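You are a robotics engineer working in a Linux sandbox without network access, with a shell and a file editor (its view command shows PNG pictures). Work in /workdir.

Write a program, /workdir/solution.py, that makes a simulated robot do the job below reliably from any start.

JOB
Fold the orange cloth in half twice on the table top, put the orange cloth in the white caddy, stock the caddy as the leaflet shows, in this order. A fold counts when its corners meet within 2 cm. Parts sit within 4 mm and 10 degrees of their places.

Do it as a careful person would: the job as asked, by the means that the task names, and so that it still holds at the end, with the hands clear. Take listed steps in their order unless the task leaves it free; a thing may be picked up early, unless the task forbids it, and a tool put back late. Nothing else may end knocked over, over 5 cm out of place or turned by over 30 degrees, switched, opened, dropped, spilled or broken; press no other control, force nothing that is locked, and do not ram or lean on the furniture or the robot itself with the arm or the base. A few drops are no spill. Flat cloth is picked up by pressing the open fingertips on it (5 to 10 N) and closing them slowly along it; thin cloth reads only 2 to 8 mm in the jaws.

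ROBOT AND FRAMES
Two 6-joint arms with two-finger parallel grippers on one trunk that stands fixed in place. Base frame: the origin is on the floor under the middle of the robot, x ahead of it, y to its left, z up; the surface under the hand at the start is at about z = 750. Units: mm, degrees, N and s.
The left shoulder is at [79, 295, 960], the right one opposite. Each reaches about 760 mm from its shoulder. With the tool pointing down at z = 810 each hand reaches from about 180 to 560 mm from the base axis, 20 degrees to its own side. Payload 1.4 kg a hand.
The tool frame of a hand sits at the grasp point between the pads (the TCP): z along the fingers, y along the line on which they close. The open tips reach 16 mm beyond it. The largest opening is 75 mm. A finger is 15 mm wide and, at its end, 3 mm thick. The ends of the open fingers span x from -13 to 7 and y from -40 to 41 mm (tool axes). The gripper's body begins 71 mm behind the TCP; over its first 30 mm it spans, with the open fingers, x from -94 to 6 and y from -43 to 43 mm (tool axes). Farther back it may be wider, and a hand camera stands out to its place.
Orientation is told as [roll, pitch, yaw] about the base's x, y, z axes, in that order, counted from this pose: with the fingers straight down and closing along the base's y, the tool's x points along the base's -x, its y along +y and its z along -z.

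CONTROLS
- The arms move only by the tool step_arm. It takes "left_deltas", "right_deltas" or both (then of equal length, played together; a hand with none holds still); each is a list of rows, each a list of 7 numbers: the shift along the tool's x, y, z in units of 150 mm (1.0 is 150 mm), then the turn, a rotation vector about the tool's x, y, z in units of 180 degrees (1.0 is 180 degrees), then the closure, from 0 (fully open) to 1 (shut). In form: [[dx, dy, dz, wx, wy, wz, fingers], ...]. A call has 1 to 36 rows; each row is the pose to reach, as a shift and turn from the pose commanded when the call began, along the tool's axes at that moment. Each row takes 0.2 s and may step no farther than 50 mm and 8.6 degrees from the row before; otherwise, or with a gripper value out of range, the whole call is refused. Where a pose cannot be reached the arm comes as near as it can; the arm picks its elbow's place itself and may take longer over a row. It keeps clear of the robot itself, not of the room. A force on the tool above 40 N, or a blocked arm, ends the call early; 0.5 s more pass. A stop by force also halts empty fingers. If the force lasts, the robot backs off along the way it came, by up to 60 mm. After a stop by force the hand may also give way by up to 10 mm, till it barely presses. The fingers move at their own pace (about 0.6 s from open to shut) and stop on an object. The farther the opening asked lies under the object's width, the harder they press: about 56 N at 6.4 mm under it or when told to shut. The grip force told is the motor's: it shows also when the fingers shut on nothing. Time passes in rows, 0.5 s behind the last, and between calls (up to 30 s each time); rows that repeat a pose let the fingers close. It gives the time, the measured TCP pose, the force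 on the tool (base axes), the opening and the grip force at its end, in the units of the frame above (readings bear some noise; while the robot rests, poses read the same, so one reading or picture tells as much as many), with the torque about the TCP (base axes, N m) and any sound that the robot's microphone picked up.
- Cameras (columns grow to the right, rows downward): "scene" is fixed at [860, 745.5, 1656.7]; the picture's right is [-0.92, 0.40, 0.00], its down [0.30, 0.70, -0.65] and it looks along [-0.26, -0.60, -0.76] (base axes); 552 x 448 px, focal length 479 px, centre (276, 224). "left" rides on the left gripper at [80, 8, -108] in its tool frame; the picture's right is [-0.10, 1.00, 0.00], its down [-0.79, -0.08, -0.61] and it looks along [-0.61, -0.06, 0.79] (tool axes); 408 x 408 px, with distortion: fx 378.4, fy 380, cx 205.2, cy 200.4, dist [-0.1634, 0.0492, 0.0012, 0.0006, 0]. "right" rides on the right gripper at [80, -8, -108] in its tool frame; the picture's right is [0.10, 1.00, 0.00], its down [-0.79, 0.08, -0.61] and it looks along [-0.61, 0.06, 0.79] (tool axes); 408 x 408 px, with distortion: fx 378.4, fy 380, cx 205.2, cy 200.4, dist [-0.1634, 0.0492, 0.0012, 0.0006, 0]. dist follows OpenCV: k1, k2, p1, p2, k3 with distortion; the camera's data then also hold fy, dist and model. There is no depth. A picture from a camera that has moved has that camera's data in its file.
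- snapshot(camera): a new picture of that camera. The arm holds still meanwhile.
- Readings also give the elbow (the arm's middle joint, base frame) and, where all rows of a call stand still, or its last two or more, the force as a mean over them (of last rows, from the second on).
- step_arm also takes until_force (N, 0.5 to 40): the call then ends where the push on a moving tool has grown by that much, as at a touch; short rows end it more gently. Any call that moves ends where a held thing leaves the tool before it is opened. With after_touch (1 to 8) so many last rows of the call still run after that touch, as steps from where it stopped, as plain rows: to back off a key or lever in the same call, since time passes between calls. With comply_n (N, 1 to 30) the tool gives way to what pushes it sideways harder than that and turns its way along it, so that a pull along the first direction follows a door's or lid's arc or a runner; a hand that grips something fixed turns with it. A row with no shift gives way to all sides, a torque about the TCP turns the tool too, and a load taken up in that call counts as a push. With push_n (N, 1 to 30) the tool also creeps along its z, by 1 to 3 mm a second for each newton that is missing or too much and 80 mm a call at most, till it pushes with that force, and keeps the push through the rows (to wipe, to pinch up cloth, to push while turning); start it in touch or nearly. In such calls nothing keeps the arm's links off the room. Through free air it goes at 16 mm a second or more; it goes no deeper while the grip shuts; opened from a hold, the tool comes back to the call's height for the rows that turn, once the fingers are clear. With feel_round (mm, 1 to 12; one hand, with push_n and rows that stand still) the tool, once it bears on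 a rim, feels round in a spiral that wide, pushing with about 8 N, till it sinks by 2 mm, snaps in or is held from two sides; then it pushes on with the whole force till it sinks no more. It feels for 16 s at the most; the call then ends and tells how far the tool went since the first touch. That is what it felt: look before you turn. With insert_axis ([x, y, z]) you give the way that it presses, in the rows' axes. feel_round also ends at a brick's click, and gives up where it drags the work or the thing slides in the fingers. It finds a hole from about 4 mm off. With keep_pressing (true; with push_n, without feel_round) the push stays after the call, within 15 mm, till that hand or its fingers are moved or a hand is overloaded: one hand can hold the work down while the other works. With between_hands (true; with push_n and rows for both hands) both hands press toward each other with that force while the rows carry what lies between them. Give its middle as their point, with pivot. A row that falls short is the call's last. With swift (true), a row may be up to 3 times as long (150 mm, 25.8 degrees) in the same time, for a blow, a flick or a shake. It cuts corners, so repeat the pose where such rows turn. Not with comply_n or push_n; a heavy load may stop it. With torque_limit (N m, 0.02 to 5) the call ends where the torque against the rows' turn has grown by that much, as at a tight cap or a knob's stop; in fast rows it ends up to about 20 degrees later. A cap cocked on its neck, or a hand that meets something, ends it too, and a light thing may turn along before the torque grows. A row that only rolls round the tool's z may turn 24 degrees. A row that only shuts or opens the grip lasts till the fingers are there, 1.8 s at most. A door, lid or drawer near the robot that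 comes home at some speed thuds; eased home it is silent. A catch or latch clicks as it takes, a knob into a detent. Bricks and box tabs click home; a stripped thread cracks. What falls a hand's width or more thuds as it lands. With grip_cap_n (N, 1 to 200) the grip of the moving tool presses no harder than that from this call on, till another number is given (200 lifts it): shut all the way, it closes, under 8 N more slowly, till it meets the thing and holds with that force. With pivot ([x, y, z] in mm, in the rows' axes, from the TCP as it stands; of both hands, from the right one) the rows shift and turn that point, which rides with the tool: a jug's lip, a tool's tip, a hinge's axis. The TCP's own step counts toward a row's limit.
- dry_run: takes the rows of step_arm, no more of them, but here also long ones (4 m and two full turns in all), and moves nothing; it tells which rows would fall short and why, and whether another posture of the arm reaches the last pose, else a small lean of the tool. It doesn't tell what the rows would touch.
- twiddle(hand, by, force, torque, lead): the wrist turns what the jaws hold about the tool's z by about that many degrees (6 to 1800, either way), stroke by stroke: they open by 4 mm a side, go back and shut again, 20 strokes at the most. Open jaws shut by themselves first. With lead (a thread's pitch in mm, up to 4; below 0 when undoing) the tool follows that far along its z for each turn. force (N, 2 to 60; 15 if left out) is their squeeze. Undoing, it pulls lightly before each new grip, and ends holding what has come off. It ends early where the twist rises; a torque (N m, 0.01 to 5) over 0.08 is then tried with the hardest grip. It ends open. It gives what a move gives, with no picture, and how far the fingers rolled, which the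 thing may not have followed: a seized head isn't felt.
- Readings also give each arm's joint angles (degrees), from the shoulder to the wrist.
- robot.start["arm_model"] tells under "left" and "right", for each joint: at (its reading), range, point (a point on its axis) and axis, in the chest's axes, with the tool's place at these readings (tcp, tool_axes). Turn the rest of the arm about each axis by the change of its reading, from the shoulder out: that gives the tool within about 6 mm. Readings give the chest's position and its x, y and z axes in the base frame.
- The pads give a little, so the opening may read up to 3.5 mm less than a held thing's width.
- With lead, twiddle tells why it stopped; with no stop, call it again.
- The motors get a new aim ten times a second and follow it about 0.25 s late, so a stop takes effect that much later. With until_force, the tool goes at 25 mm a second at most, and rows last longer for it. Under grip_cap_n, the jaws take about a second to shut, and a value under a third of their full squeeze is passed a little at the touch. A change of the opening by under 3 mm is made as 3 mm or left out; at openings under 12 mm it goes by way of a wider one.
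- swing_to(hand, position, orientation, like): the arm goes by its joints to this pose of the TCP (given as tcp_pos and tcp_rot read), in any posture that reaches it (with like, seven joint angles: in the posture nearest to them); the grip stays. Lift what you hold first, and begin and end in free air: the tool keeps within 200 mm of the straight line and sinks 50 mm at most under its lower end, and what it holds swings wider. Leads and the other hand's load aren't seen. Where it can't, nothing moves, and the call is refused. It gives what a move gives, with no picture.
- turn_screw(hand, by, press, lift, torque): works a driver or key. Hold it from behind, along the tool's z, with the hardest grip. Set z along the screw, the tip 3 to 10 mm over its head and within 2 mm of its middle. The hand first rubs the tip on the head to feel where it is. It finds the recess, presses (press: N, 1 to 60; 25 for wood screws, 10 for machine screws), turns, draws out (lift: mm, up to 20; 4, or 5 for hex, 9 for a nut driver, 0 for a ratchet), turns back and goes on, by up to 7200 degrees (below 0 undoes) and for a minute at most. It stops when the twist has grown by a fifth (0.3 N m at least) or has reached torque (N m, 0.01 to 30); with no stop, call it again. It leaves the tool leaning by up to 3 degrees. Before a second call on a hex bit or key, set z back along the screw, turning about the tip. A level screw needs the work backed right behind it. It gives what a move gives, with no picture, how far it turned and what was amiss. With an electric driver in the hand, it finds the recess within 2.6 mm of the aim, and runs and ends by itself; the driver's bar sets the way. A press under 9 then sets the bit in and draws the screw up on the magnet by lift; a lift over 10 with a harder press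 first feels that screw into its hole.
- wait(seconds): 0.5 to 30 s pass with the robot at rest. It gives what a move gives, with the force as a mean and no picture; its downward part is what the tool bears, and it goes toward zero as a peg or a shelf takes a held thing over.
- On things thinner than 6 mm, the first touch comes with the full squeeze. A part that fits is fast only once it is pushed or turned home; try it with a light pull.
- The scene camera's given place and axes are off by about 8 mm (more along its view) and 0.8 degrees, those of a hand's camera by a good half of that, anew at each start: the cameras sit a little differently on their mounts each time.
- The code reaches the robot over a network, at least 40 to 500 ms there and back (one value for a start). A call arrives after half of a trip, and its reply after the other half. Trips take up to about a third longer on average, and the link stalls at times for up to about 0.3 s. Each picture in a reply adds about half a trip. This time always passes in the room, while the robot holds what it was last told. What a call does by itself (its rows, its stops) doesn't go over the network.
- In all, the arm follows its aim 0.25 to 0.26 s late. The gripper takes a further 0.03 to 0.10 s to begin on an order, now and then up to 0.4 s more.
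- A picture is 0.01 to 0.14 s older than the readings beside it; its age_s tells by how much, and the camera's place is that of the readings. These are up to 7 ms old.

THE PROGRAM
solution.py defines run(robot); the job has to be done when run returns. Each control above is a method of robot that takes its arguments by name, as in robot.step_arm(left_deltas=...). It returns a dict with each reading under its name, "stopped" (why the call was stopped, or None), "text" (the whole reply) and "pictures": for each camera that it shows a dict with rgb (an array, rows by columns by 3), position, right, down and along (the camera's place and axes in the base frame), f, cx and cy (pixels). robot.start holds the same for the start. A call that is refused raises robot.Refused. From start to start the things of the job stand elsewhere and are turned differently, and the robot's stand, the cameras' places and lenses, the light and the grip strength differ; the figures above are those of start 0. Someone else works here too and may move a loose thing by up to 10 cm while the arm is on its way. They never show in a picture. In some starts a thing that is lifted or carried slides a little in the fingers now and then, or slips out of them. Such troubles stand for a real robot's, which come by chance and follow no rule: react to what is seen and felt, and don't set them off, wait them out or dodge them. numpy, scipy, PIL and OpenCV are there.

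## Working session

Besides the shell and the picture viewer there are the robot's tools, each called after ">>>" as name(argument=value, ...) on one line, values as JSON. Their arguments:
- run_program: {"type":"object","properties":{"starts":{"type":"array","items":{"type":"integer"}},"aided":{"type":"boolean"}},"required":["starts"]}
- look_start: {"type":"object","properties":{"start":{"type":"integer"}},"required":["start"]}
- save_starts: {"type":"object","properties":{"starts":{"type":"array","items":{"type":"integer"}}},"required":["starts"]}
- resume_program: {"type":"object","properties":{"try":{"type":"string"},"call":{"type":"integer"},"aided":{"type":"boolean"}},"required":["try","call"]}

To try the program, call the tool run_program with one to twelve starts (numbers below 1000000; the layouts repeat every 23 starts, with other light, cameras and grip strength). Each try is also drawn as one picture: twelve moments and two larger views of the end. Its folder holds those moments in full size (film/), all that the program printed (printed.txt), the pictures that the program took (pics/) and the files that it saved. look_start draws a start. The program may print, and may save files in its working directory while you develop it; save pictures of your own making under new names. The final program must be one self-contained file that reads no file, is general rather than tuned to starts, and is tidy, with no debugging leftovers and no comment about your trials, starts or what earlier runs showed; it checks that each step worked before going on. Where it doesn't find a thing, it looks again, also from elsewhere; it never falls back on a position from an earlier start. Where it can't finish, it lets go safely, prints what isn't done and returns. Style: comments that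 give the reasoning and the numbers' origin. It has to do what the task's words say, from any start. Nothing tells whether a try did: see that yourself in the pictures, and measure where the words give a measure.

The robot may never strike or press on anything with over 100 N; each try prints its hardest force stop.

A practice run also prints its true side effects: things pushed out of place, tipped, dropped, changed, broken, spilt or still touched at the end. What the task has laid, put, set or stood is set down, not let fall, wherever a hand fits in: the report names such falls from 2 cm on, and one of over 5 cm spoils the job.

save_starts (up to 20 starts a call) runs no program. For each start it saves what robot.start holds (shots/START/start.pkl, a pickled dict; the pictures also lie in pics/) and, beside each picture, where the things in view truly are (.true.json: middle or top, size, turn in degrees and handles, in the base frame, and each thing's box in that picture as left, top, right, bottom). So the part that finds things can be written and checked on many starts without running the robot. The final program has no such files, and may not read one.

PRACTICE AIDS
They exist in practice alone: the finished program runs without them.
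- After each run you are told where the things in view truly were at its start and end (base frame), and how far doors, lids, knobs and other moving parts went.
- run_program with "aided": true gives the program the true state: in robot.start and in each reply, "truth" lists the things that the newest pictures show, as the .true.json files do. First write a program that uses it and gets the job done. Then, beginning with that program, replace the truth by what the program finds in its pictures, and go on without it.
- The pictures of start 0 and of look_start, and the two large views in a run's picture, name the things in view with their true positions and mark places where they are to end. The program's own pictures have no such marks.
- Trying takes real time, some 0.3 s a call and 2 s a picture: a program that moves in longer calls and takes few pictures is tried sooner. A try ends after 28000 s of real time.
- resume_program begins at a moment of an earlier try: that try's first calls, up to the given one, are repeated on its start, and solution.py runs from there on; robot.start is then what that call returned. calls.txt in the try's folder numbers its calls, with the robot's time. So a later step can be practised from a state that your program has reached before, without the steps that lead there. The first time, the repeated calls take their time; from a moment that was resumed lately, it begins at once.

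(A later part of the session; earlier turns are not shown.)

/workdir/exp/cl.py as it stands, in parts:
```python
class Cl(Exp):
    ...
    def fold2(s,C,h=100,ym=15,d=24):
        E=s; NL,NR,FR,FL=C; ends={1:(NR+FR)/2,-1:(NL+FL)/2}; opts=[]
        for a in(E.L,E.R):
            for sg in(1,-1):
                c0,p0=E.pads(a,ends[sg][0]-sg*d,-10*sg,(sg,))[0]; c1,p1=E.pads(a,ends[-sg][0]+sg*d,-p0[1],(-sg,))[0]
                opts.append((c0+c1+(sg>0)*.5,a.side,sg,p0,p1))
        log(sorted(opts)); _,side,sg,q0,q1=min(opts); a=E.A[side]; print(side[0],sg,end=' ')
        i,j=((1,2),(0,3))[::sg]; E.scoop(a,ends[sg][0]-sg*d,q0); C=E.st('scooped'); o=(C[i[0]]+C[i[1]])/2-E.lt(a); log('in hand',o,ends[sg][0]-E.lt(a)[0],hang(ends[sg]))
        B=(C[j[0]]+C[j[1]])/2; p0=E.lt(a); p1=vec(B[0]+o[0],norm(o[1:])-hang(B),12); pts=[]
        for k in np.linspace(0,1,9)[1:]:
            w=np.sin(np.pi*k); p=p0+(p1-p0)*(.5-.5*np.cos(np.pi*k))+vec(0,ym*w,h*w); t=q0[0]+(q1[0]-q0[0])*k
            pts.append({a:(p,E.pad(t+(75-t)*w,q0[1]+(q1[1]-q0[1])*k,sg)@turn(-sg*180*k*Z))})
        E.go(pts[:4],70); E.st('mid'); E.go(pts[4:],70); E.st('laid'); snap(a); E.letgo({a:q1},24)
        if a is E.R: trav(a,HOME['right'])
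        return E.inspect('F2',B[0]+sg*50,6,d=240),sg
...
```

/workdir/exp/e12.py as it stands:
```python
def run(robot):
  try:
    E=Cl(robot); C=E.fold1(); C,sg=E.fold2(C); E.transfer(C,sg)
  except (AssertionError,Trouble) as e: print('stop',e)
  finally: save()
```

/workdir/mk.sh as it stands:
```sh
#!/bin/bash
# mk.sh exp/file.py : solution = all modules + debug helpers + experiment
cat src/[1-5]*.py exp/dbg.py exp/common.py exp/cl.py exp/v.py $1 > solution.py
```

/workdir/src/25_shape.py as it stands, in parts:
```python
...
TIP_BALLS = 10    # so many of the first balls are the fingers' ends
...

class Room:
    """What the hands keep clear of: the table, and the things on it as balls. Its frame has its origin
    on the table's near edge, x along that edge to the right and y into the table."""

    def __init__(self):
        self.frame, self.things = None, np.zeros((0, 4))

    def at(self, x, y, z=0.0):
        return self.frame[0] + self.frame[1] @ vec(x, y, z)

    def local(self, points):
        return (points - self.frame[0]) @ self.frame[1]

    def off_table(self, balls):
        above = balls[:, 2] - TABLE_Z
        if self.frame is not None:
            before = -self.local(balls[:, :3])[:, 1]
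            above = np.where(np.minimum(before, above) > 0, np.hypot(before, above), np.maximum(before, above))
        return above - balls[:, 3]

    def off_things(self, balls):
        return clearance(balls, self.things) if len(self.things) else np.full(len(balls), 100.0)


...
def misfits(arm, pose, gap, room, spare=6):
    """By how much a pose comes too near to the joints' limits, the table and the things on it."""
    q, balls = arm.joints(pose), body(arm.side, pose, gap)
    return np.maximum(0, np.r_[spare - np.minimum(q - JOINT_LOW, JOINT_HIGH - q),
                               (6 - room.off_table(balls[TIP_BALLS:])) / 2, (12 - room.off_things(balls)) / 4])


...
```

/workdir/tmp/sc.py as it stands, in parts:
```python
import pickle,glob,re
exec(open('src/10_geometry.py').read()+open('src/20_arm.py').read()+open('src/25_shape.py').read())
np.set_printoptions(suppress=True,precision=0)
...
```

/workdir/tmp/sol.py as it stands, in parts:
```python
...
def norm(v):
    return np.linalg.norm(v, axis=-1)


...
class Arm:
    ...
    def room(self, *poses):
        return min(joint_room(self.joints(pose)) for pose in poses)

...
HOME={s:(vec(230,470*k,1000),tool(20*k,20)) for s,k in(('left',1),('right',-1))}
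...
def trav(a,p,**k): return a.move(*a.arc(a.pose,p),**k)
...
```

```bash
cd /workdir; python3 - <<'EOF'
s=open('src/25_shape.py').read()
s=s.replace('''class Room:
''','''def off_robot(balls):
    """The air between each ball and the robot's beam and turrets, as far as dry_run lets a hand come."""
    def outside(beyond):
        return norm(np.maximum(beyond, 0)) + np.minimum(beyond.max(-1), 0)

    x, y, z = balls[:, 0], abs(balls[:, 1]), balls[:, 2]
    beam = outside(np.c_[x - 170, y - 440, abs(z - 805) - 50])
    turret = outside(np.c_[np.hypot(x - 60, y - 300) - 72, abs(z - 925) - 75])
    return np.minimum(beam, turret) - balls[:, 3]


class Room:
''')
s=s.replace("(6 - room.off_table(balls[TIP_BALLS:])) / 2, (12 - room.off_things(balls)) / 4])","(6 - room.off_table(balls[TIP_BALLS:])) / 2, (12 - room.off_things(balls)) / 4,\n                               (12 - off_robot(balls[:-4])) / 4])")
open('src/25_shape.py','w').write(s)
s=open('exp/cl.py').read()
s=s.replace("        o={}\n","        o={}; trav(L,HOME['left'])\n")
s=s.replace("a=E.A[side]; print","a=E.A[side]; a is E.R and trav(E.L,HOME['left']); print")
open('exp/cl.py','w').write(s)
EOF
./mk.sh exp/e12.py; sed 's/assert .*$/pass/' solution.py > tmp/sol.py; for k in 17 8; do python3 fake.py $k | tail -1; grep -A1 -E "^\[\(np|^scoop " tmp/fk/log.txt | grep -v "^go\|^--" | cut -c1-300; done
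```

```text
d 4 s 75.1 s 75.1 s 75.1 s 75.1 s 75.1 s 75.1 o [-273, -278] o [-273, -278] o [-273, -278] F1 [242, 246] | r -1 s 75.1 s 75.1 s 75.1 F2 [242, 246, 248, 215, 337, 334] | s 75.1 s 75.1 s 75.1 F3 [242, 246, 248, 215, 337, 334] | time 329.19999999999993
[(np.float64(0.747193252284794), (40, 10, 1)), (np.float64(0.747193252284794), (40, -10, -1))]
scoop right 395.0 (40, -10, -1)
scoop left 191.0 (40, 10, 1)
[(np.float64(1.5232715156168386), 'right', -1, (45, 30, -1), (35, -30, 1)), (np.float64(1.8982715156168386), 'right', 1, (35, -20, 1), (45, 30, -1)), (np.float64(173.15981556598626), 'left', -1, (45, 30, -1), (40, 0, 1)), (np.float64(173.47231556598626), 'left', 1, (40, 0, 1), (45, 30, -1))]
scoop right 201.0 (45, 30, -1)
scoop left 262.75 (40, 0, 1)
d 4 s 74.9 s 74.9 s 74.9 s 74.9 s 74.9 s 74.9 o [-285, -286] o [-285, -286] o [-285, -286] F1 [242, 246] | l -1 s 74.9 s 74.9 s 74.9 F2 [242, 246, 248, 215, 338, 334] | s 74.9 s 74.9 s 74.9 F3 [242, 246, 248, 215, 338, 334] | time 321.4
[(np.float64(0.0), (55, 10, -1)), (np.float64(3.781653695845132), (35, -10, -1))]
scoop right 389.53614665057063 (35, -10, -1)
scoop left 185.34166645409246 (55, 10, -1)
[(np.float64(0.5), 'left', -1, (55, 10, -1), (45, 10, 1)), (np.float64(1.0), 'left', 1, (45, 10, 1), (55, -10, -1)), (np.float64(2240.3221486123866), 'right', 1, (55, 0, 1), (60, -50, -1)), (np.float64(2242.0096486123866), 'right', -1, (60, -50, -1), (55, 0, 1))]
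scoop left 197.5947147812974 (55, 10, -1)
scoop left 259.38345020059455 (55, 0, -1)
```

>>> run_program(starts=[8,3,17,21,0], aided=true)

```text
start 8: the program ran to its end; ended at 239 s after 145 calls; force stops 0; side effects: none; picture: runs/020_start8/film.png
truly, at the start (base frame, mm): orange cloth middle [515.0, 10.0, 754.0], its own corners [[518.0, 184.0, 754.0], [340.0, 11.0, 753.0], [523.0, -154.0, 753.0], [674.0, -1.0, 753.0]], 97% lying open; table top top [885.0, -34.0, 750.0], turned -45.0 degrees; white caddy top [723.0, 210.0, 754.0], turned -135.0 degrees; sealed blue spray middle [287.0, -175.0, 814.0], turned -39.0 degrees; small refill bottle middle [338.0, -135.0, 800.0], turned -66.0 degrees; small water bottle middle [273.0, -100.0, 800.0], turned 128.0 degrees; orange funnel middle [458.0, -160.0, 781.0], turned -48.0 degrees; neck brush middle [340.0, -220.0, 812.0], turned -39.0 degrees; kit board middle [313.0, -150.0, 769.0], turned -129.0 degrees; wiping cloth middle [429.0, -343.0, 760.0], its own corners [[440.0, -290.0, 753.0], [548.0, -319.0, 753.0], [481.0, -387.0, 760.0], [297.0, -335.0, 767.0]], 65% lying open; sponge middle [580.0, -169.0, 766.0]; small funnel middle [665.0, -78.0, 784.0], turned -45.0 degrees; label middle [635.0, -333.0, 751.0], turned -45.0 degrees
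truly, at the end (base frame, mm): orange cloth middle [652.0, 197.0, 778.0], its own corners [[648.0, 120.0, 775.0], [629.0, 126.0, 776.0], [628.0, 132.0, 783.0], [656.0, 140.0, 757.0]], 22% lying open; table top top [885.0, -34.0, 750.0], turned -45.0 degrees; white caddy top [723.0, 210.0, 754.0], turned -135.0 degrees; small water bottle middle [273.0, -100.0, 800.0], turned 128.0 degrees; white caddy middle [743.0, 191.0, 768.0], turned -135.0 degrees; wiping cloth middle [429.0, -343.0, 760.0], its own corners [[440.0, -290.0, 753.0], [548.0, -319.0, 753.0], [481.0, -387.0, 760.0], [297.0, -335.0, 767.0]], 65% lying open; small funnel middle [665.0, -78.0, 784.0], turned -45.0 degrees; bottle carton lid middle [569.0, -527.0, 878.0], turned to -0.0 degrees (shut 0.0, open 150.0); kit board middle [313.0, -150.0, 769.0], turned -129.0 degrees; bottle carton middle [576.0, -519.0, 814.0], turned -45.0 degrees; sponge middle [580.0, -169.0, 766.0]; black spray button middle [740.0, -172.0, 863.0], slid to -0.0 (shut 0.0, open 6.0); sprayer middle [740.0, -172.0, 806.0], turned -5.0 degrees; spray bottle middle [740.0, -172.0, 798.0], turned -5.0 degrees
truly, parts that move: bottle carton lid turns from 0 (shut) to 150 (open) degrees: -0 at the start, -0 to -0 on the way, -0 at the end; black spray button slides from 0 (shut) to 6 (open) mm: -0 at the start, -0 to -0 on the way, -0 at the end; white spray button slides from 0 (shut) to 6 (open) mm: -0 at the start, -0 to -0 on the way, -0 at the end
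d 1 s 3.2 s 2.9 o [22, 6] o [27, 22] F1 [10, 12] | l -1 s 5.8 F2 [21, 9, 17, 40, 21, 34] | s 15.1 F3 [28, 9, 20, 39, 25, 36] |

start 3: the program ran to its end; ended at 279 s after 190 calls; force stops 0; side effects: kit cloth is still touched; picture: runs/020_start3/film.png
truly, at the start (base frame, mm): orange cloth middle [499.0, -54.0, 754.0], its own corners [[489.0, 120.0, 754.0], [325.0, -67.0, 753.0], [520.0, -217.0, 753.0], [659.0, -52.0, 753.0]], 98% lying open; white caddy top [723.0, 139.0, 754.0], turned -135.0 degrees; sealed blue spray middle [354.0, -176.0, 814.0], turned -60.0 degrees; small refill bottle middle [260.0, -170.0, 800.0], turned -151.0 degrees; small water bottle middle [335.0, -119.0, 800.0], turned 18.0 degrees; orange funnel middle [386.0, -241.0, 787.0], turned -60.0 degrees; neck brush middle [329.0, -274.0, 812.0], turned -60.0 degrees; kit board middle [330.0, -199.0, 769.0], turned -150.0 degrees; wiping cloth middle [429.0, -414.0, 760.0], its own corners [[439.0, -360.0, 753.0], [548.0, -390.0, 753.0], [480.0, -458.0, 760.0], [297.0, -405.0, 767.0]], 65% lying open; sponge middle [580.0, -240.0, 766.0]; small funnel middle [665.0, -148.0, 784.0], turned -45.0 degrees; sprayer middle [740.0, -243.0, 806.0], turned -5.0 degrees
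truly, at the end (base frame, mm): orange cloth middle [658.0, 127.0, 777.0], its own corners [[592.0, 129.0, 779.0], [597.0, 123.0, 762.0], [612.0, 107.0, 757.0], [597.0, 131.0, 825.0]], 22% lying open; white caddy top [723.0, 139.0, 754.0], turned -135.0 degrees; sealed blue spray middle [354.0, -176.0, 814.0], turned -60.0 degrees; small refill bottle middle [260.0, -170.0, 800.0], turned -151.0 degrees; small water bottle middle [335.0, -119.0, 800.0], turned 18.0 degrees; orange funnel middle [386.0, -241.0, 787.0], turned -60.0 degrees; white caddy middle [743.0, 120.0, 768.0], turned -135.0 degrees; small funnel middle [665.0, -148.0, 784.0], turned -45.0 degrees; wiping cloth middle [429.0, -414.0, 760.0], its own corners [[439.0, -360.0, 753.0], [548.0, -390.0, 753.0], [480.0, -458.0, 760.0], [297.0, -405.0, 767.0]], 65% lying open; kit board middle [330.0, -199.0, 769.0], turned -150.0 degrees; sponge middle [580.0, -240.0, 766.0]; caddy leaflet middle [995.0, -26.0, 883.0], turned -133.0 degrees; spray bottle middle [740.0, -243.0, 798.0], turned -5.0 degrees; bottle carton lid middle [569.0, -598.0, 878.0], turned to -0.0 degrees (shut 0.0, open 150.0); sprayer middle [740.0, -243.0, 806.0], turned -5.0 degrees; black spray button middle [740.0, -243.0, 863.0], slid to -0.0 (shut 0.0, open 6.0)
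truly, parts that move: black spray button slides from 0 (shut) to 6 (open) mm: -0 at the start, -0 to -0 on the way, -0 at the end; bottle carton lid turns from 0 (shut) to 150 (open) degrees: -0 at the start, -0 to -0 on the way, -0 at the end; white spray button slides from 0 (shut) to 6 (open) mm: -0 at the start, -0 to -0 on the way, -0 at the end
d 4 s 2.9 s 2.7 o [-7, 12] o [35, 23] o [13, 19] F1 [11, 6] | l -1 s 4.8 F2 [18, 6, 14, 32, 18, 27] | s 13.0 stop the left arm cannot reach [636. 136. 779.]

start 17: the program ran to its end; ended at 304 s after 154 calls; force stops 0; side effects: kit cloth on the floor; picture: runs/020_start17/film.png
truly, at the start (base frame, mm): orange cloth middle [498.0, -82.0, 754.0], its own corners [[375.0, 41.0, 754.0], [376.0, -207.0, 753.0], [621.0, -190.0, 753.0], [616.0, 25.0, 753.0]], 97% lying open; white caddy top [513.0, 210.0, 754.0], turned -90.0 degrees; sealed blue spray middle [402.0, -267.0, 814.0], turned -135.0 degrees; small refill bottle middle [467.0, -237.0, 800.0], turned 64.0 degrees; small water bottle middle [417.0, -352.0, 800.0], turned -4.0 degrees; orange funnel middle [531.0, -246.0, 787.0], turned 12.0 degrees; neck brush middle [545.0, -311.0, 812.0], turned 12.0 degrees; kit board middle [474.0, -287.0, 769.0], turned -78.0 degrees; white caddy middle [541.0, 210.0, 768.0], turned -90.0 degrees; sponge middle [680.0, -160.0, 766.0]
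truly, at the end (base frame, mm): orange cloth middle [269.0, -397.0, 14.0], its own corners [[160.0, -322.0, 3.0], [306.0, -362.0, 3.0], [367.0, -348.0, 3.0], [163.0, -367.0, 12.0]], 39% lying open; white caddy top [513.0, 210.0, 754.0], turned -90.0 degrees; sealed blue spray middle [408.0, -267.0, 814.0], turned -134.0 degrees; small refill bottle middle [473.0, -237.0, 800.0], turned 65.0 degrees; small water bottle middle [424.0, -353.0, 800.0], turned -3.0 degrees; orange funnel middle [538.0, -245.0, 787.0], turned 13.0 degrees; neck brush middle [552.0, -309.0, 812.0], turned 13.0 degrees; kit board middle [481.0, -286.0, 769.0], turned -77.0 degrees; wiping cloth middle [696.0, -389.0, 760.0], its own corners [[666.0, -344.0, 753.0], [763.0, -289.0, 753.0], [763.0, -384.0, 760.0], [597.0, -477.0, 767.0]], 65% lying open; sponge middle [680.0, -160.0, 766.0]; small funnel middle [675.0, -35.0, 784.0], turned 0.0 degrees
truly, parts that move: black spray button slides from 0 (shut) to 6 (open) mm: -0 at the start, -0 to -0 on the way, -0 at the end; white spray button slides from 0 (shut) to 6 (open) mm: -0 at the start, -0 to -0 on the way, -0 at the end
d 1 s 3.0 s 3.3 o [-31, -65] o [36, 42] o [15, 6] F1 [13, 25] | r -1 s 8.9 F2 [46, 63, 151, 205, 209, 143] | s 36.6 s 0.0 stop

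start 21: the program ran to its end; ended at 119 s after 67 calls; force stops 0; side effects: kit cloth is still touched; picture: runs/020_start21/film.png
truly, at the start (base frame, mm): orange cloth middle [438.0, 331.0, 754.0], its own corners [[331.0, 468.0, 754.0], [302.0, 222.0, 753.0], [547.0, 208.0, 753.0], [569.0, 423.0, 753.0]], 98% lying open; table top top [750.0, 552.0, 750.0], turned 0.0 degrees; white caddy top [463.0, 610.0, 754.0], turned -90.0 degrees; sealed blue spray middle [409.0, 36.0, 814.0], turned -172.0 degrees; small refill bottle middle [349.0, -34.0, 768.0], turned -6.0 degrees; small water bottle middle [334.0, 119.0, 800.0], turned 136.0 degrees; orange funnel middle [409.0, 130.0, 787.0], turned -18.0 degrees; neck brush middle [480.0, 51.0, 812.0], turned -1.0 degrees; kit board middle [415.0, 90.0, 769.0], turned -91.0 degrees
truly, at the end (base frame, mm): orange cloth middle [394.0, 345.0, 753.0], its own corners [[272.0, 467.0, 743.0], [273.0, 219.0, 748.0], [517.0, 230.0, 753.0], [509.0, 469.0, 753.0]], 100% lying open; table top top [750.0, 552.0, 750.0], turned 0.0 degrees; white caddy top [463.0, 610.0, 754.0], turned -90.0 degrees; sealed blue spray middle [409.0, 36.0, 814.0], turned -172.0 degrees; small water bottle middle [334.0, 119.0, 800.0], turned 136.0 degrees; orange funnel middle [409.0, 130.0, 787.0], turned -18.0 degrees; neck brush middle [480.0, 51.0, 812.0], turned -1.0 degrees; kit board middle [415.0, 90.0, 769.0], turned -91.0 degrees; sponge middle [630.0, 240.0, 766.0]; small funnel middle [625.0, 365.0, 784.0], turned 0.0 degrees; white caddy middle [491.0, 610.0, 768.0], turned -90.0 degrees; wiping cloth middle [646.0, 11.0, 760.0], its own corners [[616.0, 56.0, 753.0], [713.0, 111.0, 753.0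], [713.0, 16.0, 760.0], [547.0, -77.0, 767.0]], 65% lying open
truly, parts that move: black spray button slides from 0 (shut) to 6 (open) mm: -0 at the start, -0 to -0 on the way, -0 at the end
d 3 s 0.0 stop

start 0: the program ran to its end; ended at 154 s after 88 calls; force stops 0; side effects: none; picture: runs/020_start0/film.png
truly, at the start (base frame, mm): orange cloth middle [488.0, 83.0, 754.0], its own corners [[494.0, 257.0, 754.0], [314.0, 86.0, 753.0], [494.0, -81.0, 753.0], [648.0, 70.0, 753.0]], 97% lying open; white caddy top [723.0, 281.0, 754.0], turned -135.0 degrees; sealed blue spray middle [315.0, 48.0, 814.0], turned -55.0 degrees; small refill bottle middle [352.0, -32.0, 800.0], turned -54.0 degrees; small water bottle middle [290.0, -35.0, 800.0], turned -44.0 degrees; orange funnel middle [390.0, -91.0, 787.0], turned -54.0 degrees; neck brush middle [336.0, -130.0, 812.0], turned -54.0 degrees; kit board middle [329.0, -55.0, 769.0], turned -144.0 degrees; wiping cloth middle [429.0, -272.0, 760.0], its own corners [[439.0, -219.0, 753.0], [548.0, -248.0, 753.0], [481.0, -316.0, 760.0], [297.0, -264.0, 767.0]], 65% lying open; sponge middle [580.0, -99.0, 766.0]; label middle [635.0, -262.0, 751.0], turned -45.0 degrees; small funnel middle [665.0, -7.0, 784.0], turned -45.0 degrees; label middle [659.0, -238.0, 751.0], turned -45.0 degrees; bottle carton lid middle [569.0, -457.0, 878.0], turned to -0.0 degrees (shut 0.0, open 150.0); label backing card middle [665.0, -268.0, 750.0], turned -45.0 degrees; black spray button middle [740.0, -101.0, 863.0], slid to -0.0 (shut 0.0, open 6.0)
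truly, at the end (base frame, mm): orange cloth middle [464.0, 119.0, 753.0], its own corners [[459.0, 289.0, 740.0], [290.0, 108.0, 751.0], [482.0, -47.0, 753.0], [626.0, 125.0, 753.0]], 98% lying open; white caddy top [723.0, 281.0, 754.0], turned -135.0 degrees; sealed blue spray middle [315.0, 48.0, 814.0], turned -55.0 degrees; small refill bottle middle [352.0, -32.0, 800.0], turned -54.0 degrees; small water bottle middle [290.0, -35.0, 800.0], turned -44.0 degrees; orange funnel middle [390.0, -91.0, 787.0], turned -54.0 degrees; neck brush middle [336.0, -130.0, 812.0], turned -54.0 degrees; kit board middle [329.0, -55.0, 769.0], turned -144.0 degrees; sponge middle [580.0, -99.0, 766.0]; small funnel middle [665.0, -7.0, 784.0], turned -45.0 degrees; wiping cloth middle [429.0, -272.0, 760.0], its own corners [[439.0, -219.0, 753.0], [548.0, -248.0, 753.0], [481.0, -316.0, 760.0], [297.0, -264.0, 767.0]], 65% lying open
truly, parts that move: bottle carton lid turns from 0 (shut) to 150 (open) degrees: -0 at the start, -0 to -0 on the way, -0 at the end; black spray button slides from 0 (shut) to 6 (open) mm: -0 at the start, -0 to -0 on the way, -0 at the end; white spray button slides from 0 (shut) to 6 (open) mm: -0 at the start, -0 to -0 on the way, -0 at the end
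d 4 s 0.0 stop
```

```bash
cd /workdir; for s in 21 0; do grep -A12 "^scoop right" runs/020_start$s/log.txt | cut -c1-230; done; for s in 8 3 17; do echo $s; grep -E "STATE|in hand|^scoop|reach" runs/020_start$s/log.txt | cut -c1-170; done
```

```text
scoop right 370.0 (35, -20, -1)
go r [218.6 237.7 864.9] e [-3.3  0.6  0.8] [0.3 0.  0.1] F [-0.1 -4.3 -0.4] gap 65.9 t 106.4  
go r [257.2 236.7 751.8] e [-27.4  -4.9  71. ] [-1.3 10.6 -3.4] F [ 1.2  3.3 -0.2] gap 65.9 t 107.9 out of reach right hand out of reach, approached as far as the arm can: row 3 (row 3: the arm would meet the robot's body; short b
go r [290.2 236.4 751.8] e [-58.8  -1.9  71.6] [-0.5 10.2 -3.3] F [0.3 2.7 0.1] gap 65.9 t 110.8 out of reach right hand out of reach, approached as far as the arm can: row 1 (row 1: the arm would meet the robot's body; short by 1
go r [283.2 236.5 759.5] e [-51.9  -1.9  64.4] [-0.6 10.1 -3.2] F [ 0.3  3.3 -0.1] gap 44.0 t 112.4 out of reach right hand out of reach, approached as far as the arm can: row 1 (row 1: the arm would meet the robot's body; short b
go r [279.1 236.5 764.2] e [-2.9 -0.3 12.7] [ 0.6  0.9 -0.1] F [0.4 0.4 1.1] gap 21.8 t 115.7  
go r [276.8 236.5 766.5] e [0.7 0.8 3.8] [ 0.  -0.4 -0.3] F [-0.8 -4.9  2.3] gap 10.0 t 117.3  
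scooped 0.0 [369.6   2.1   6.3]
scoop right 406.5067093990478 (35, -20, -1)
go r [252.5 160.5 862.9] e [-2.6  1.8 -0.3] [0.2 0.  0. ] F [ 0.3 -3.6 -0.3] gap 66.0 t 143.2  
go r [282.6 131.7 751.8] e [-14.5  10.   49.4] [-0.1 -0.3  0.6] F [ 0.3  3.6 -0.7] gap 66.0 t 144.8 out of reach right hand out of reach, approached as far as the arm can: row 4 (row 4: the arm would meet the robot's body; short b
go r [306.1 108.5 751.8] e [-33.8  29.8  41.2] [-0.8 -0.2  1.2] F [1.2 3.3 0.1] gap 66.0 t 147.8 out of reach right hand out of reach, approached as far as the arm can: row 2 (row 2: the arm would meet the robot's body; short by 8
go r [301.1 113.4 759.5] e [-24.8  19.   27.8] [-1.5  0.   1.5] F [ 1.2  2.9 -1.5] gap 44.0 t 149.3 out of reach right hand out of reach, approached as far as the arm can: row 3 (row 3: the arm would meet the robot's body; short b
go r [298.2 116.2 764.2] e [-22.1  16.3  22.6] [-1.6  0.2  1.7] F [ 0.1  4.1 -0.7] gap 22.0 t 150.6 out of reach right hand out of reach, approached as far as the arm can: row 2 (row 2: the arm would meet the robot's body; short b
go r [296.6 117.9 766.5] e [-19.9  14.4  20.1] [-1.6  0.2  1.7] F [-0.9  3.2 -1.5] gap 10.0 t 151.8 out of reach right hand out of reach, approached as far as the arm can: row 2 (row 2: the arm would meet the robot's body; short b
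scooped 0.0 [412.1 -21.   19.9]
8
STATE start 1 [[163, 43, 4], [412, 40, 3], [399, 286, 3], [184, 285, 3]] 776.0 [242, 246, 248, 215, 338, 334]
STATE dragged 3 [[165, -21, -7], [415, -15, 0], [393, 231, 3], [170, 219, 3]] 773.0 [241, 246, 250, 224, 340, 339]
scoop right 393.0716805565034 (35, 0, -1)
scooped 3.2 [391.5   4.    9.7]
STATE scooped 6 [[172, -23, -10], [414, -5, 23], [397, 229, 3], [168, 217, 3]] 773.0 [241, 235, 245, 229, 338, 332]
in hand [22.2 -8.6 13.3] 23.58108219663717 15.13946950736678
scoop left 193.82694782833104 (55, 10, -1)
scooped 2.9 [194.2  -1.7   6.7]
STATE scooped 9 [[170, -22, 21], [414, -5, 23], [397, 229, 3], [165, 215, 3]] 773.0 [237, 235, 244, 232, 338, 332]
in hand [-23.8 -19.9  14.3] -22.347509681465453 28.604091613085792
STATE hang 10 [[155, -60, 127], [401, -51, 118], [386, -11, -119], [148, -20, -106]] 878.0 [237, 241, 246, 238, 341, 339]
STATE swept 11 [[154, 150, 103], [401, 159, 95], [400, -14, 8], [156, -17, -1]] 855.0 [197, 194, 247, 244, 311, 317]
STATE back 12 [[153, 3, 65], [400, 14, 63], [400, -6, 10], [156, -21, -1]] 815.0 [70, 57, 247, 245, 253, 255]
STATE hang 15 [[153, -55, 130], [400, -51, 120], [387, -24, -119], [145, -40, -107]] 881.0 [238, 241, 248, 243, 343, 342]
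STATE swept 16 [[158, 147, 95], [400, 148, 94], [392, -25, -19], [147, -20, -4]] 848.0 [194, 207, 242, 245, 312, 318]
STATE back 17 [[152, 1, 64], [400, 12, 64], [387, -22, 2], [144, -22, -8]] 816.0 [76, 72, 248, 243, 245, 267]
STATE laid 20 [[140, -20, 22], [384, -13, 27], [383, -26, 7], [144, -25, -2]] 778.0 [25, 24, 244, 238, 243, 242]
STATE F1 26 [[140, -24, -7], [383, -29, -11], [382, -24, -22], [141, -24, -17]] 765.0 [10, 12, 243, 240, 242, 241]
scoop left 164.71424945612296 (55, 10, -1)
scooped 5.8 [166.9  -1.7   5.7]
STATE scooped 29 [[145, -36, 28], [382, -31, -9], [380, -30, -17], [146, -12, 12]] 780.0 [28, 8, 240, 237, 239, 238]
in hand [-21.6 -22.4  14.3] -26.14826850944118 30.72118225699636
STATE mid 30 [[253, -31, 128], [380, -32, -8], [379, -31, -16], [255, 0, 130]] 881.0 [31, 8, 186, 194, 191, 189]
STATE laid 31 [[350, -30, 48], [382, -34, -1], [379, -31, -16], [369, -11, 31]] 798.0 [32, 16, 59, 52, 70, 41]
STATE F2 35 [[373, -39, -31], [383, -25, -33], [379, -21, -40], [369, -48, -12]] 778.0 [21, 9, 17, 40, 21, 34]
scoop left 346.0040308959466 (50, 0, -1)
scooped 15.1 [347.5   1.    8. ]
STATE scooped 38 [[381, -37, 21], [387, -33, 15], [378, -17, -9], [369, -35, 63]] 813.0 [44, 30, 9, 75, 37, 51]
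STATE carried 39 [[115, 108, 146], [120, 111, 139], [105, 121, 113], [102, 108, 185]] 935.0 [41, 31, 9, 73, 37, 49]
STATE laid 40 [[110, 87, 40], [116, 89, 33], [104, 101, 7], [98, 88, 79]] 829.0 [41, 31, 9, 74, 37, 50]
STATE open 42 [[110, 87, 47], [115, 89, 38], [108, 100, 9], [100, 104, 84]] 834.0 [42, 32, 10, 75, 40, 51]
STATE F3 44 [[117, 181, 25], [126, 163, 26], [122, 158, 33], [97, 172, 7]] 803.0 [28, 9, 20, 39, 25, 36]
3
STATE start 1 [[179, 18, 4], [427, 34, 3], [395, 278, 3], [180, 260, 3]] 776.0 [242, 246, 249, 216, 338, 334]
STATE dragged 3 [[173, 0, 4], [419, -26, -18], [436, 212, 3], [205, 239, 3]] 761.0 [241, 239, 249, 233, 338, 342]
STATE dragged 5 [[175, -17, -5], [423, -22, -22], [433, 211, 3], [194, 224, 3]] 759.0 [242, 235, 249, 239, 345, 337]
STATE dragged 7 [[178, -18, -5], [423, -25, -14], [433, 211, 3], [194, 224, 3]] 759.0 [242, 237, 245, 239, 343, 339]
STATE dragged 9 [[178, -18, -5], [424, -24, -13], [433, 211, 3], [194, 224, 3]] 759.0 [242, 236, 246, 239, 343, 339]
STATE dragged 11 [[178, -18, -5], [424, -24, -12], [433, 211, 3], [194, 224, 3]] 759.0 [242, 236, 246, 239, 343, 339]
scoop right 401.556961930742 (35, 10, -1)
scooped 2.9 [399.7   0.2   7.4]
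STATE scooped 14 [[185, -21, -6], [427, -17, 26], [431, 212, 3], [194, 222, 3]] 777.0 [244, 230, 244, 238, 339, 335]
in hand [ 27.4 -16.8  18.6] 23.851355248894436 31.377778603397058
scoop left 207.26197667087544 (55, 10, -1)
scooped 2.7 [208.5  -0.    5.1]
STATE scooped 17 [[185, -17, 19], [426, -19, 27], [431, 212, 3], [194, 222, 3]] 778.0 [240, 233, 241, 238, 337, 336]
in hand [-23.3 -16.7  13.9] -23.270378090403995 24.05370198602111
STATE hang 18 [[167, -52, 128], [415, -57, 126], [403, -77, -110], [167, -53, -107]] 885.0 [235, 237, 248, 237, 336, 340]
STATE swept 19 [[167, 159, 100], [410, 150, 107], [404, -11, 9], [161, 0, 3]] 862.0 [186, 189, 243, 244, 306, 309]
STATE back 20 [[166, 7, 62], [412, 2, 70], [405, -12, 9], [162, 7, 3]] 821.0 [59, 63, 246, 244, 245, 258]
STATE hang 23 [[166, -53, 121], [414, -61, 126], [414, -36, -112], [181, -70, -111]] 882.0 [233, 239, 248, 236, 341, 333]
STATE swept 24 [[166, 131, 101], [412, 142, 105], [422, -22, 5], [180, -25, -18]] 858.0 [197, 192, 246, 244, 313, 311]
STATE back 25 [[165, 7, 63], [412, 2, 70], [422, -23, 1], [179, -23, -18]] 821.0 [88, 74, 246, 244, 266, 250]
STATE hang 28 [[164, -52, 123], [414, -60, 125], [412, -40, -114], [170, -39, -111]] 882.0 [234, 240, 250, 243, 343, 340]
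STATE swept 29 [[167, 146, 100], [415, 145, 104], [415, -17, 9], [172, -19, 1]] 857.0 [192, 188, 248, 243, 311, 311]
STATE back 30 [[165, 6, 63], [412, 2, 70], [415, -19, 9], [173, -12, 2]] 821.0 [64, 64, 246, 243, 257, 249]
STATE laid 33 [[168, -4, 20], [415, -13, 29], [416, -19, 5], [172, -12, 2]] 780.0 [20, 25, 247, 245, 249, 245]
STATE F1 39 [[170, -24, -4], [415, -30, -17], [414, -27, -22], [173, -24, -14]] 763.0 [11, 6, 246, 241, 245, 242]
scoop left 195.47339443773774 (55, 10, -1)
scooped 4.8 [196.7   1.    5.5]
STATE scooped 42 [[170, -22, 25], [413, -34, -15], [413, -31, -19], [175, -19, 20]] 778.0 [7, 5, 246, 242, 247, 241]
in hand [-24.2 -21.2  17. ] -25.231606613615497 28.942248615003262
STATE mid 43 [[289, -23, 136], [414, -34, -13], [414, -31, -18], [288, -15, 135]] 888.0 [8, 6, 195, 199, 199, 195]
STATE laid 44 [[395, -34, 44], [415, -36, -9], [414, -34, -15], [402, -27, 40]] 794.0 [11, 6, 57, 57, 62, 51]
STATE F2 48 [[408, -41, -12], [416, -31, -16], [414, -27, -21], [402, -41, 5]] 779.0 [18, 6, 14, 32, 18, 27]
scoop left 379.7683796976043 (55, 20, -1)
scooped 13.0 [382.2  -0.    7.8]
STATE scooped 51 [[406, -41, 9], [409, -31, -4], [403, -15, -15], [399, -46, 55]] 805.0 [47, 20, 17, 77, 35, 62]
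STATE carried 52 [[101, 110, 126], [102, 121, 112], [96, 137, 102], [95, 104, 173]] 923.0 [48, 20, 18, 78, 37, 63]
STATE laid 53 [[100, 84, 29], [100, 92, 12], [101, 114, 7], [95, 86, 74]] 824.0 [45, 22, 19, 73, 38, 63]
17
STATE start 1 [[169, 32, 4], [417, 33, 3], [400, 278, 3], [185, 273, 3]] 776.0 [242, 246, 248, 215, 337, 334]
STATE dragged 3 [[166, -20, -6], [416, -19, -2], [399, 227, 3], [176, 221, 3]] 773.0 [241, 247, 250, 223, 340, 339]
scoop right 394.0 (35, -10, -1)
scooped 3.0 [396.5   4.5   6.3]
STATE scooped 6 [[168, -22, -5], [411, -13, 35], [416, 207, 3], [177, 219, 3]] 785.0 [241, 222, 246, 239, 338, 331]
in hand [ 14.5 -17.5  28.7] 19.4876010882046 20.26084778890067
scoop left 190.0 (35, 10, 1)
scooped 3.3 [190.6   0.2   7.5]
STATE scooped 9 [[173, -16, 34], [411, -13, 35], [415, 207, 3], [172, 209, 3]] 785.0 [227, 222, 238, 243, 331, 328]
in hand [-17.6 -16.2  26.5] -22.638212140829012 24.579869812511216
STATE hang 10 [[148, -61, 129], [398, -64, 132], [399, 23, 7], [159, 26, 8]] 882.0 [149, 152, 250, 240, 291, 284]
STATE swept 11 [[150, 151, 104], [400, 146, 110], [393, 65, 3], [153, 32, 3]] 860.0 [156, 134, 250, 242, 277, 292]
STATE back 12 [[149, 2, 71], [400, 2, 76], [393, 65, 3], [153, 31, 3]] 826.0 [74, 97, 251, 242, 261, 259]
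STATE hang 15 [[148, -61, 129], [398, -64, 132], [400, -56, -103], [155, -46, -106]] 882.0 [236, 235, 250, 245, 343, 341]
STATE swept 16 [[150, 120, 103], [400, 115, 109], [395, -22, -25], [152, -15, -24]] 859.0 [185, 192, 250, 243, 311, 310]
STATE back 17 [[149, 2, 71], [400, 1, 76], [395, -21, -26], [152, -15, -24]] 826.0 [97, 104, 251, 243, 265, 268]
STATE hang 20 [[148, -61, 129], [398, -64, 133], [401, -43, -103], [157, -30, -107]] 883.0 [238, 237, 250, 244, 344, 342]
STATE swept 21 [[150, 134, 103], [399, 136, 111], [403, -6, 9], [159, -13, -3]] 861.0 [181, 175, 249, 244, 304, 305]
STATE back 22 [[149, 2, 71], [400, 1, 77], [403, -6, 9], [159, -13, -3]] 827.0 [76, 68, 251, 244, 262, 254]
STATE laid 25 [[157, 0, 32], [402, 17, 39], [402, 1, 9], [163, -2, 3]] 789.0 [30, 34, 246, 239, 246, 242]
STATE F1 31 [[162, -29, -41], [401, -33, -37], [404, -21, -15], [163, -18, -34]] 768.0 [13, 25, 239, 242, 244, 238]
scoop right 186.5 (40, 30, -1)
scooped 8.9 [189.1  -0.6   8. ]
STATE scooped 34 [[159, 2, 2], [390, -14, -52], [398, -12, -28], [161, 2, 6]] 788.0 [4, 25, 238, 240, 241, 237]
in hand [-29.1   2.6  -4. ] -26.577060766977155 58.530173842215774
STATE mid 35 [[271, 0, 141], [217, -55, -92], [235, -62, -92], [274, -4, 138]] 899.0 [6, 19, 245, 240, 244, 242]
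STATE laid 36 [[395, -31, 14], [326, -26, -144], [312, -36, -150], [390, -36, 16]] 799.0 [7, 18, 172, 183, 184, 173]
STATE F2 40 [[532, -183, -747], [572, -37, -747], [558, 24, -747], [577, -180, -738]] 36.0 [46, 63, 151, 205, 209, 143]
scoop left 529.75 (35, 40, 1)
scooped 36.6 [531.   12.3  -3.2]
scooped 0.0 [535.4  -6.5  15.9]
```

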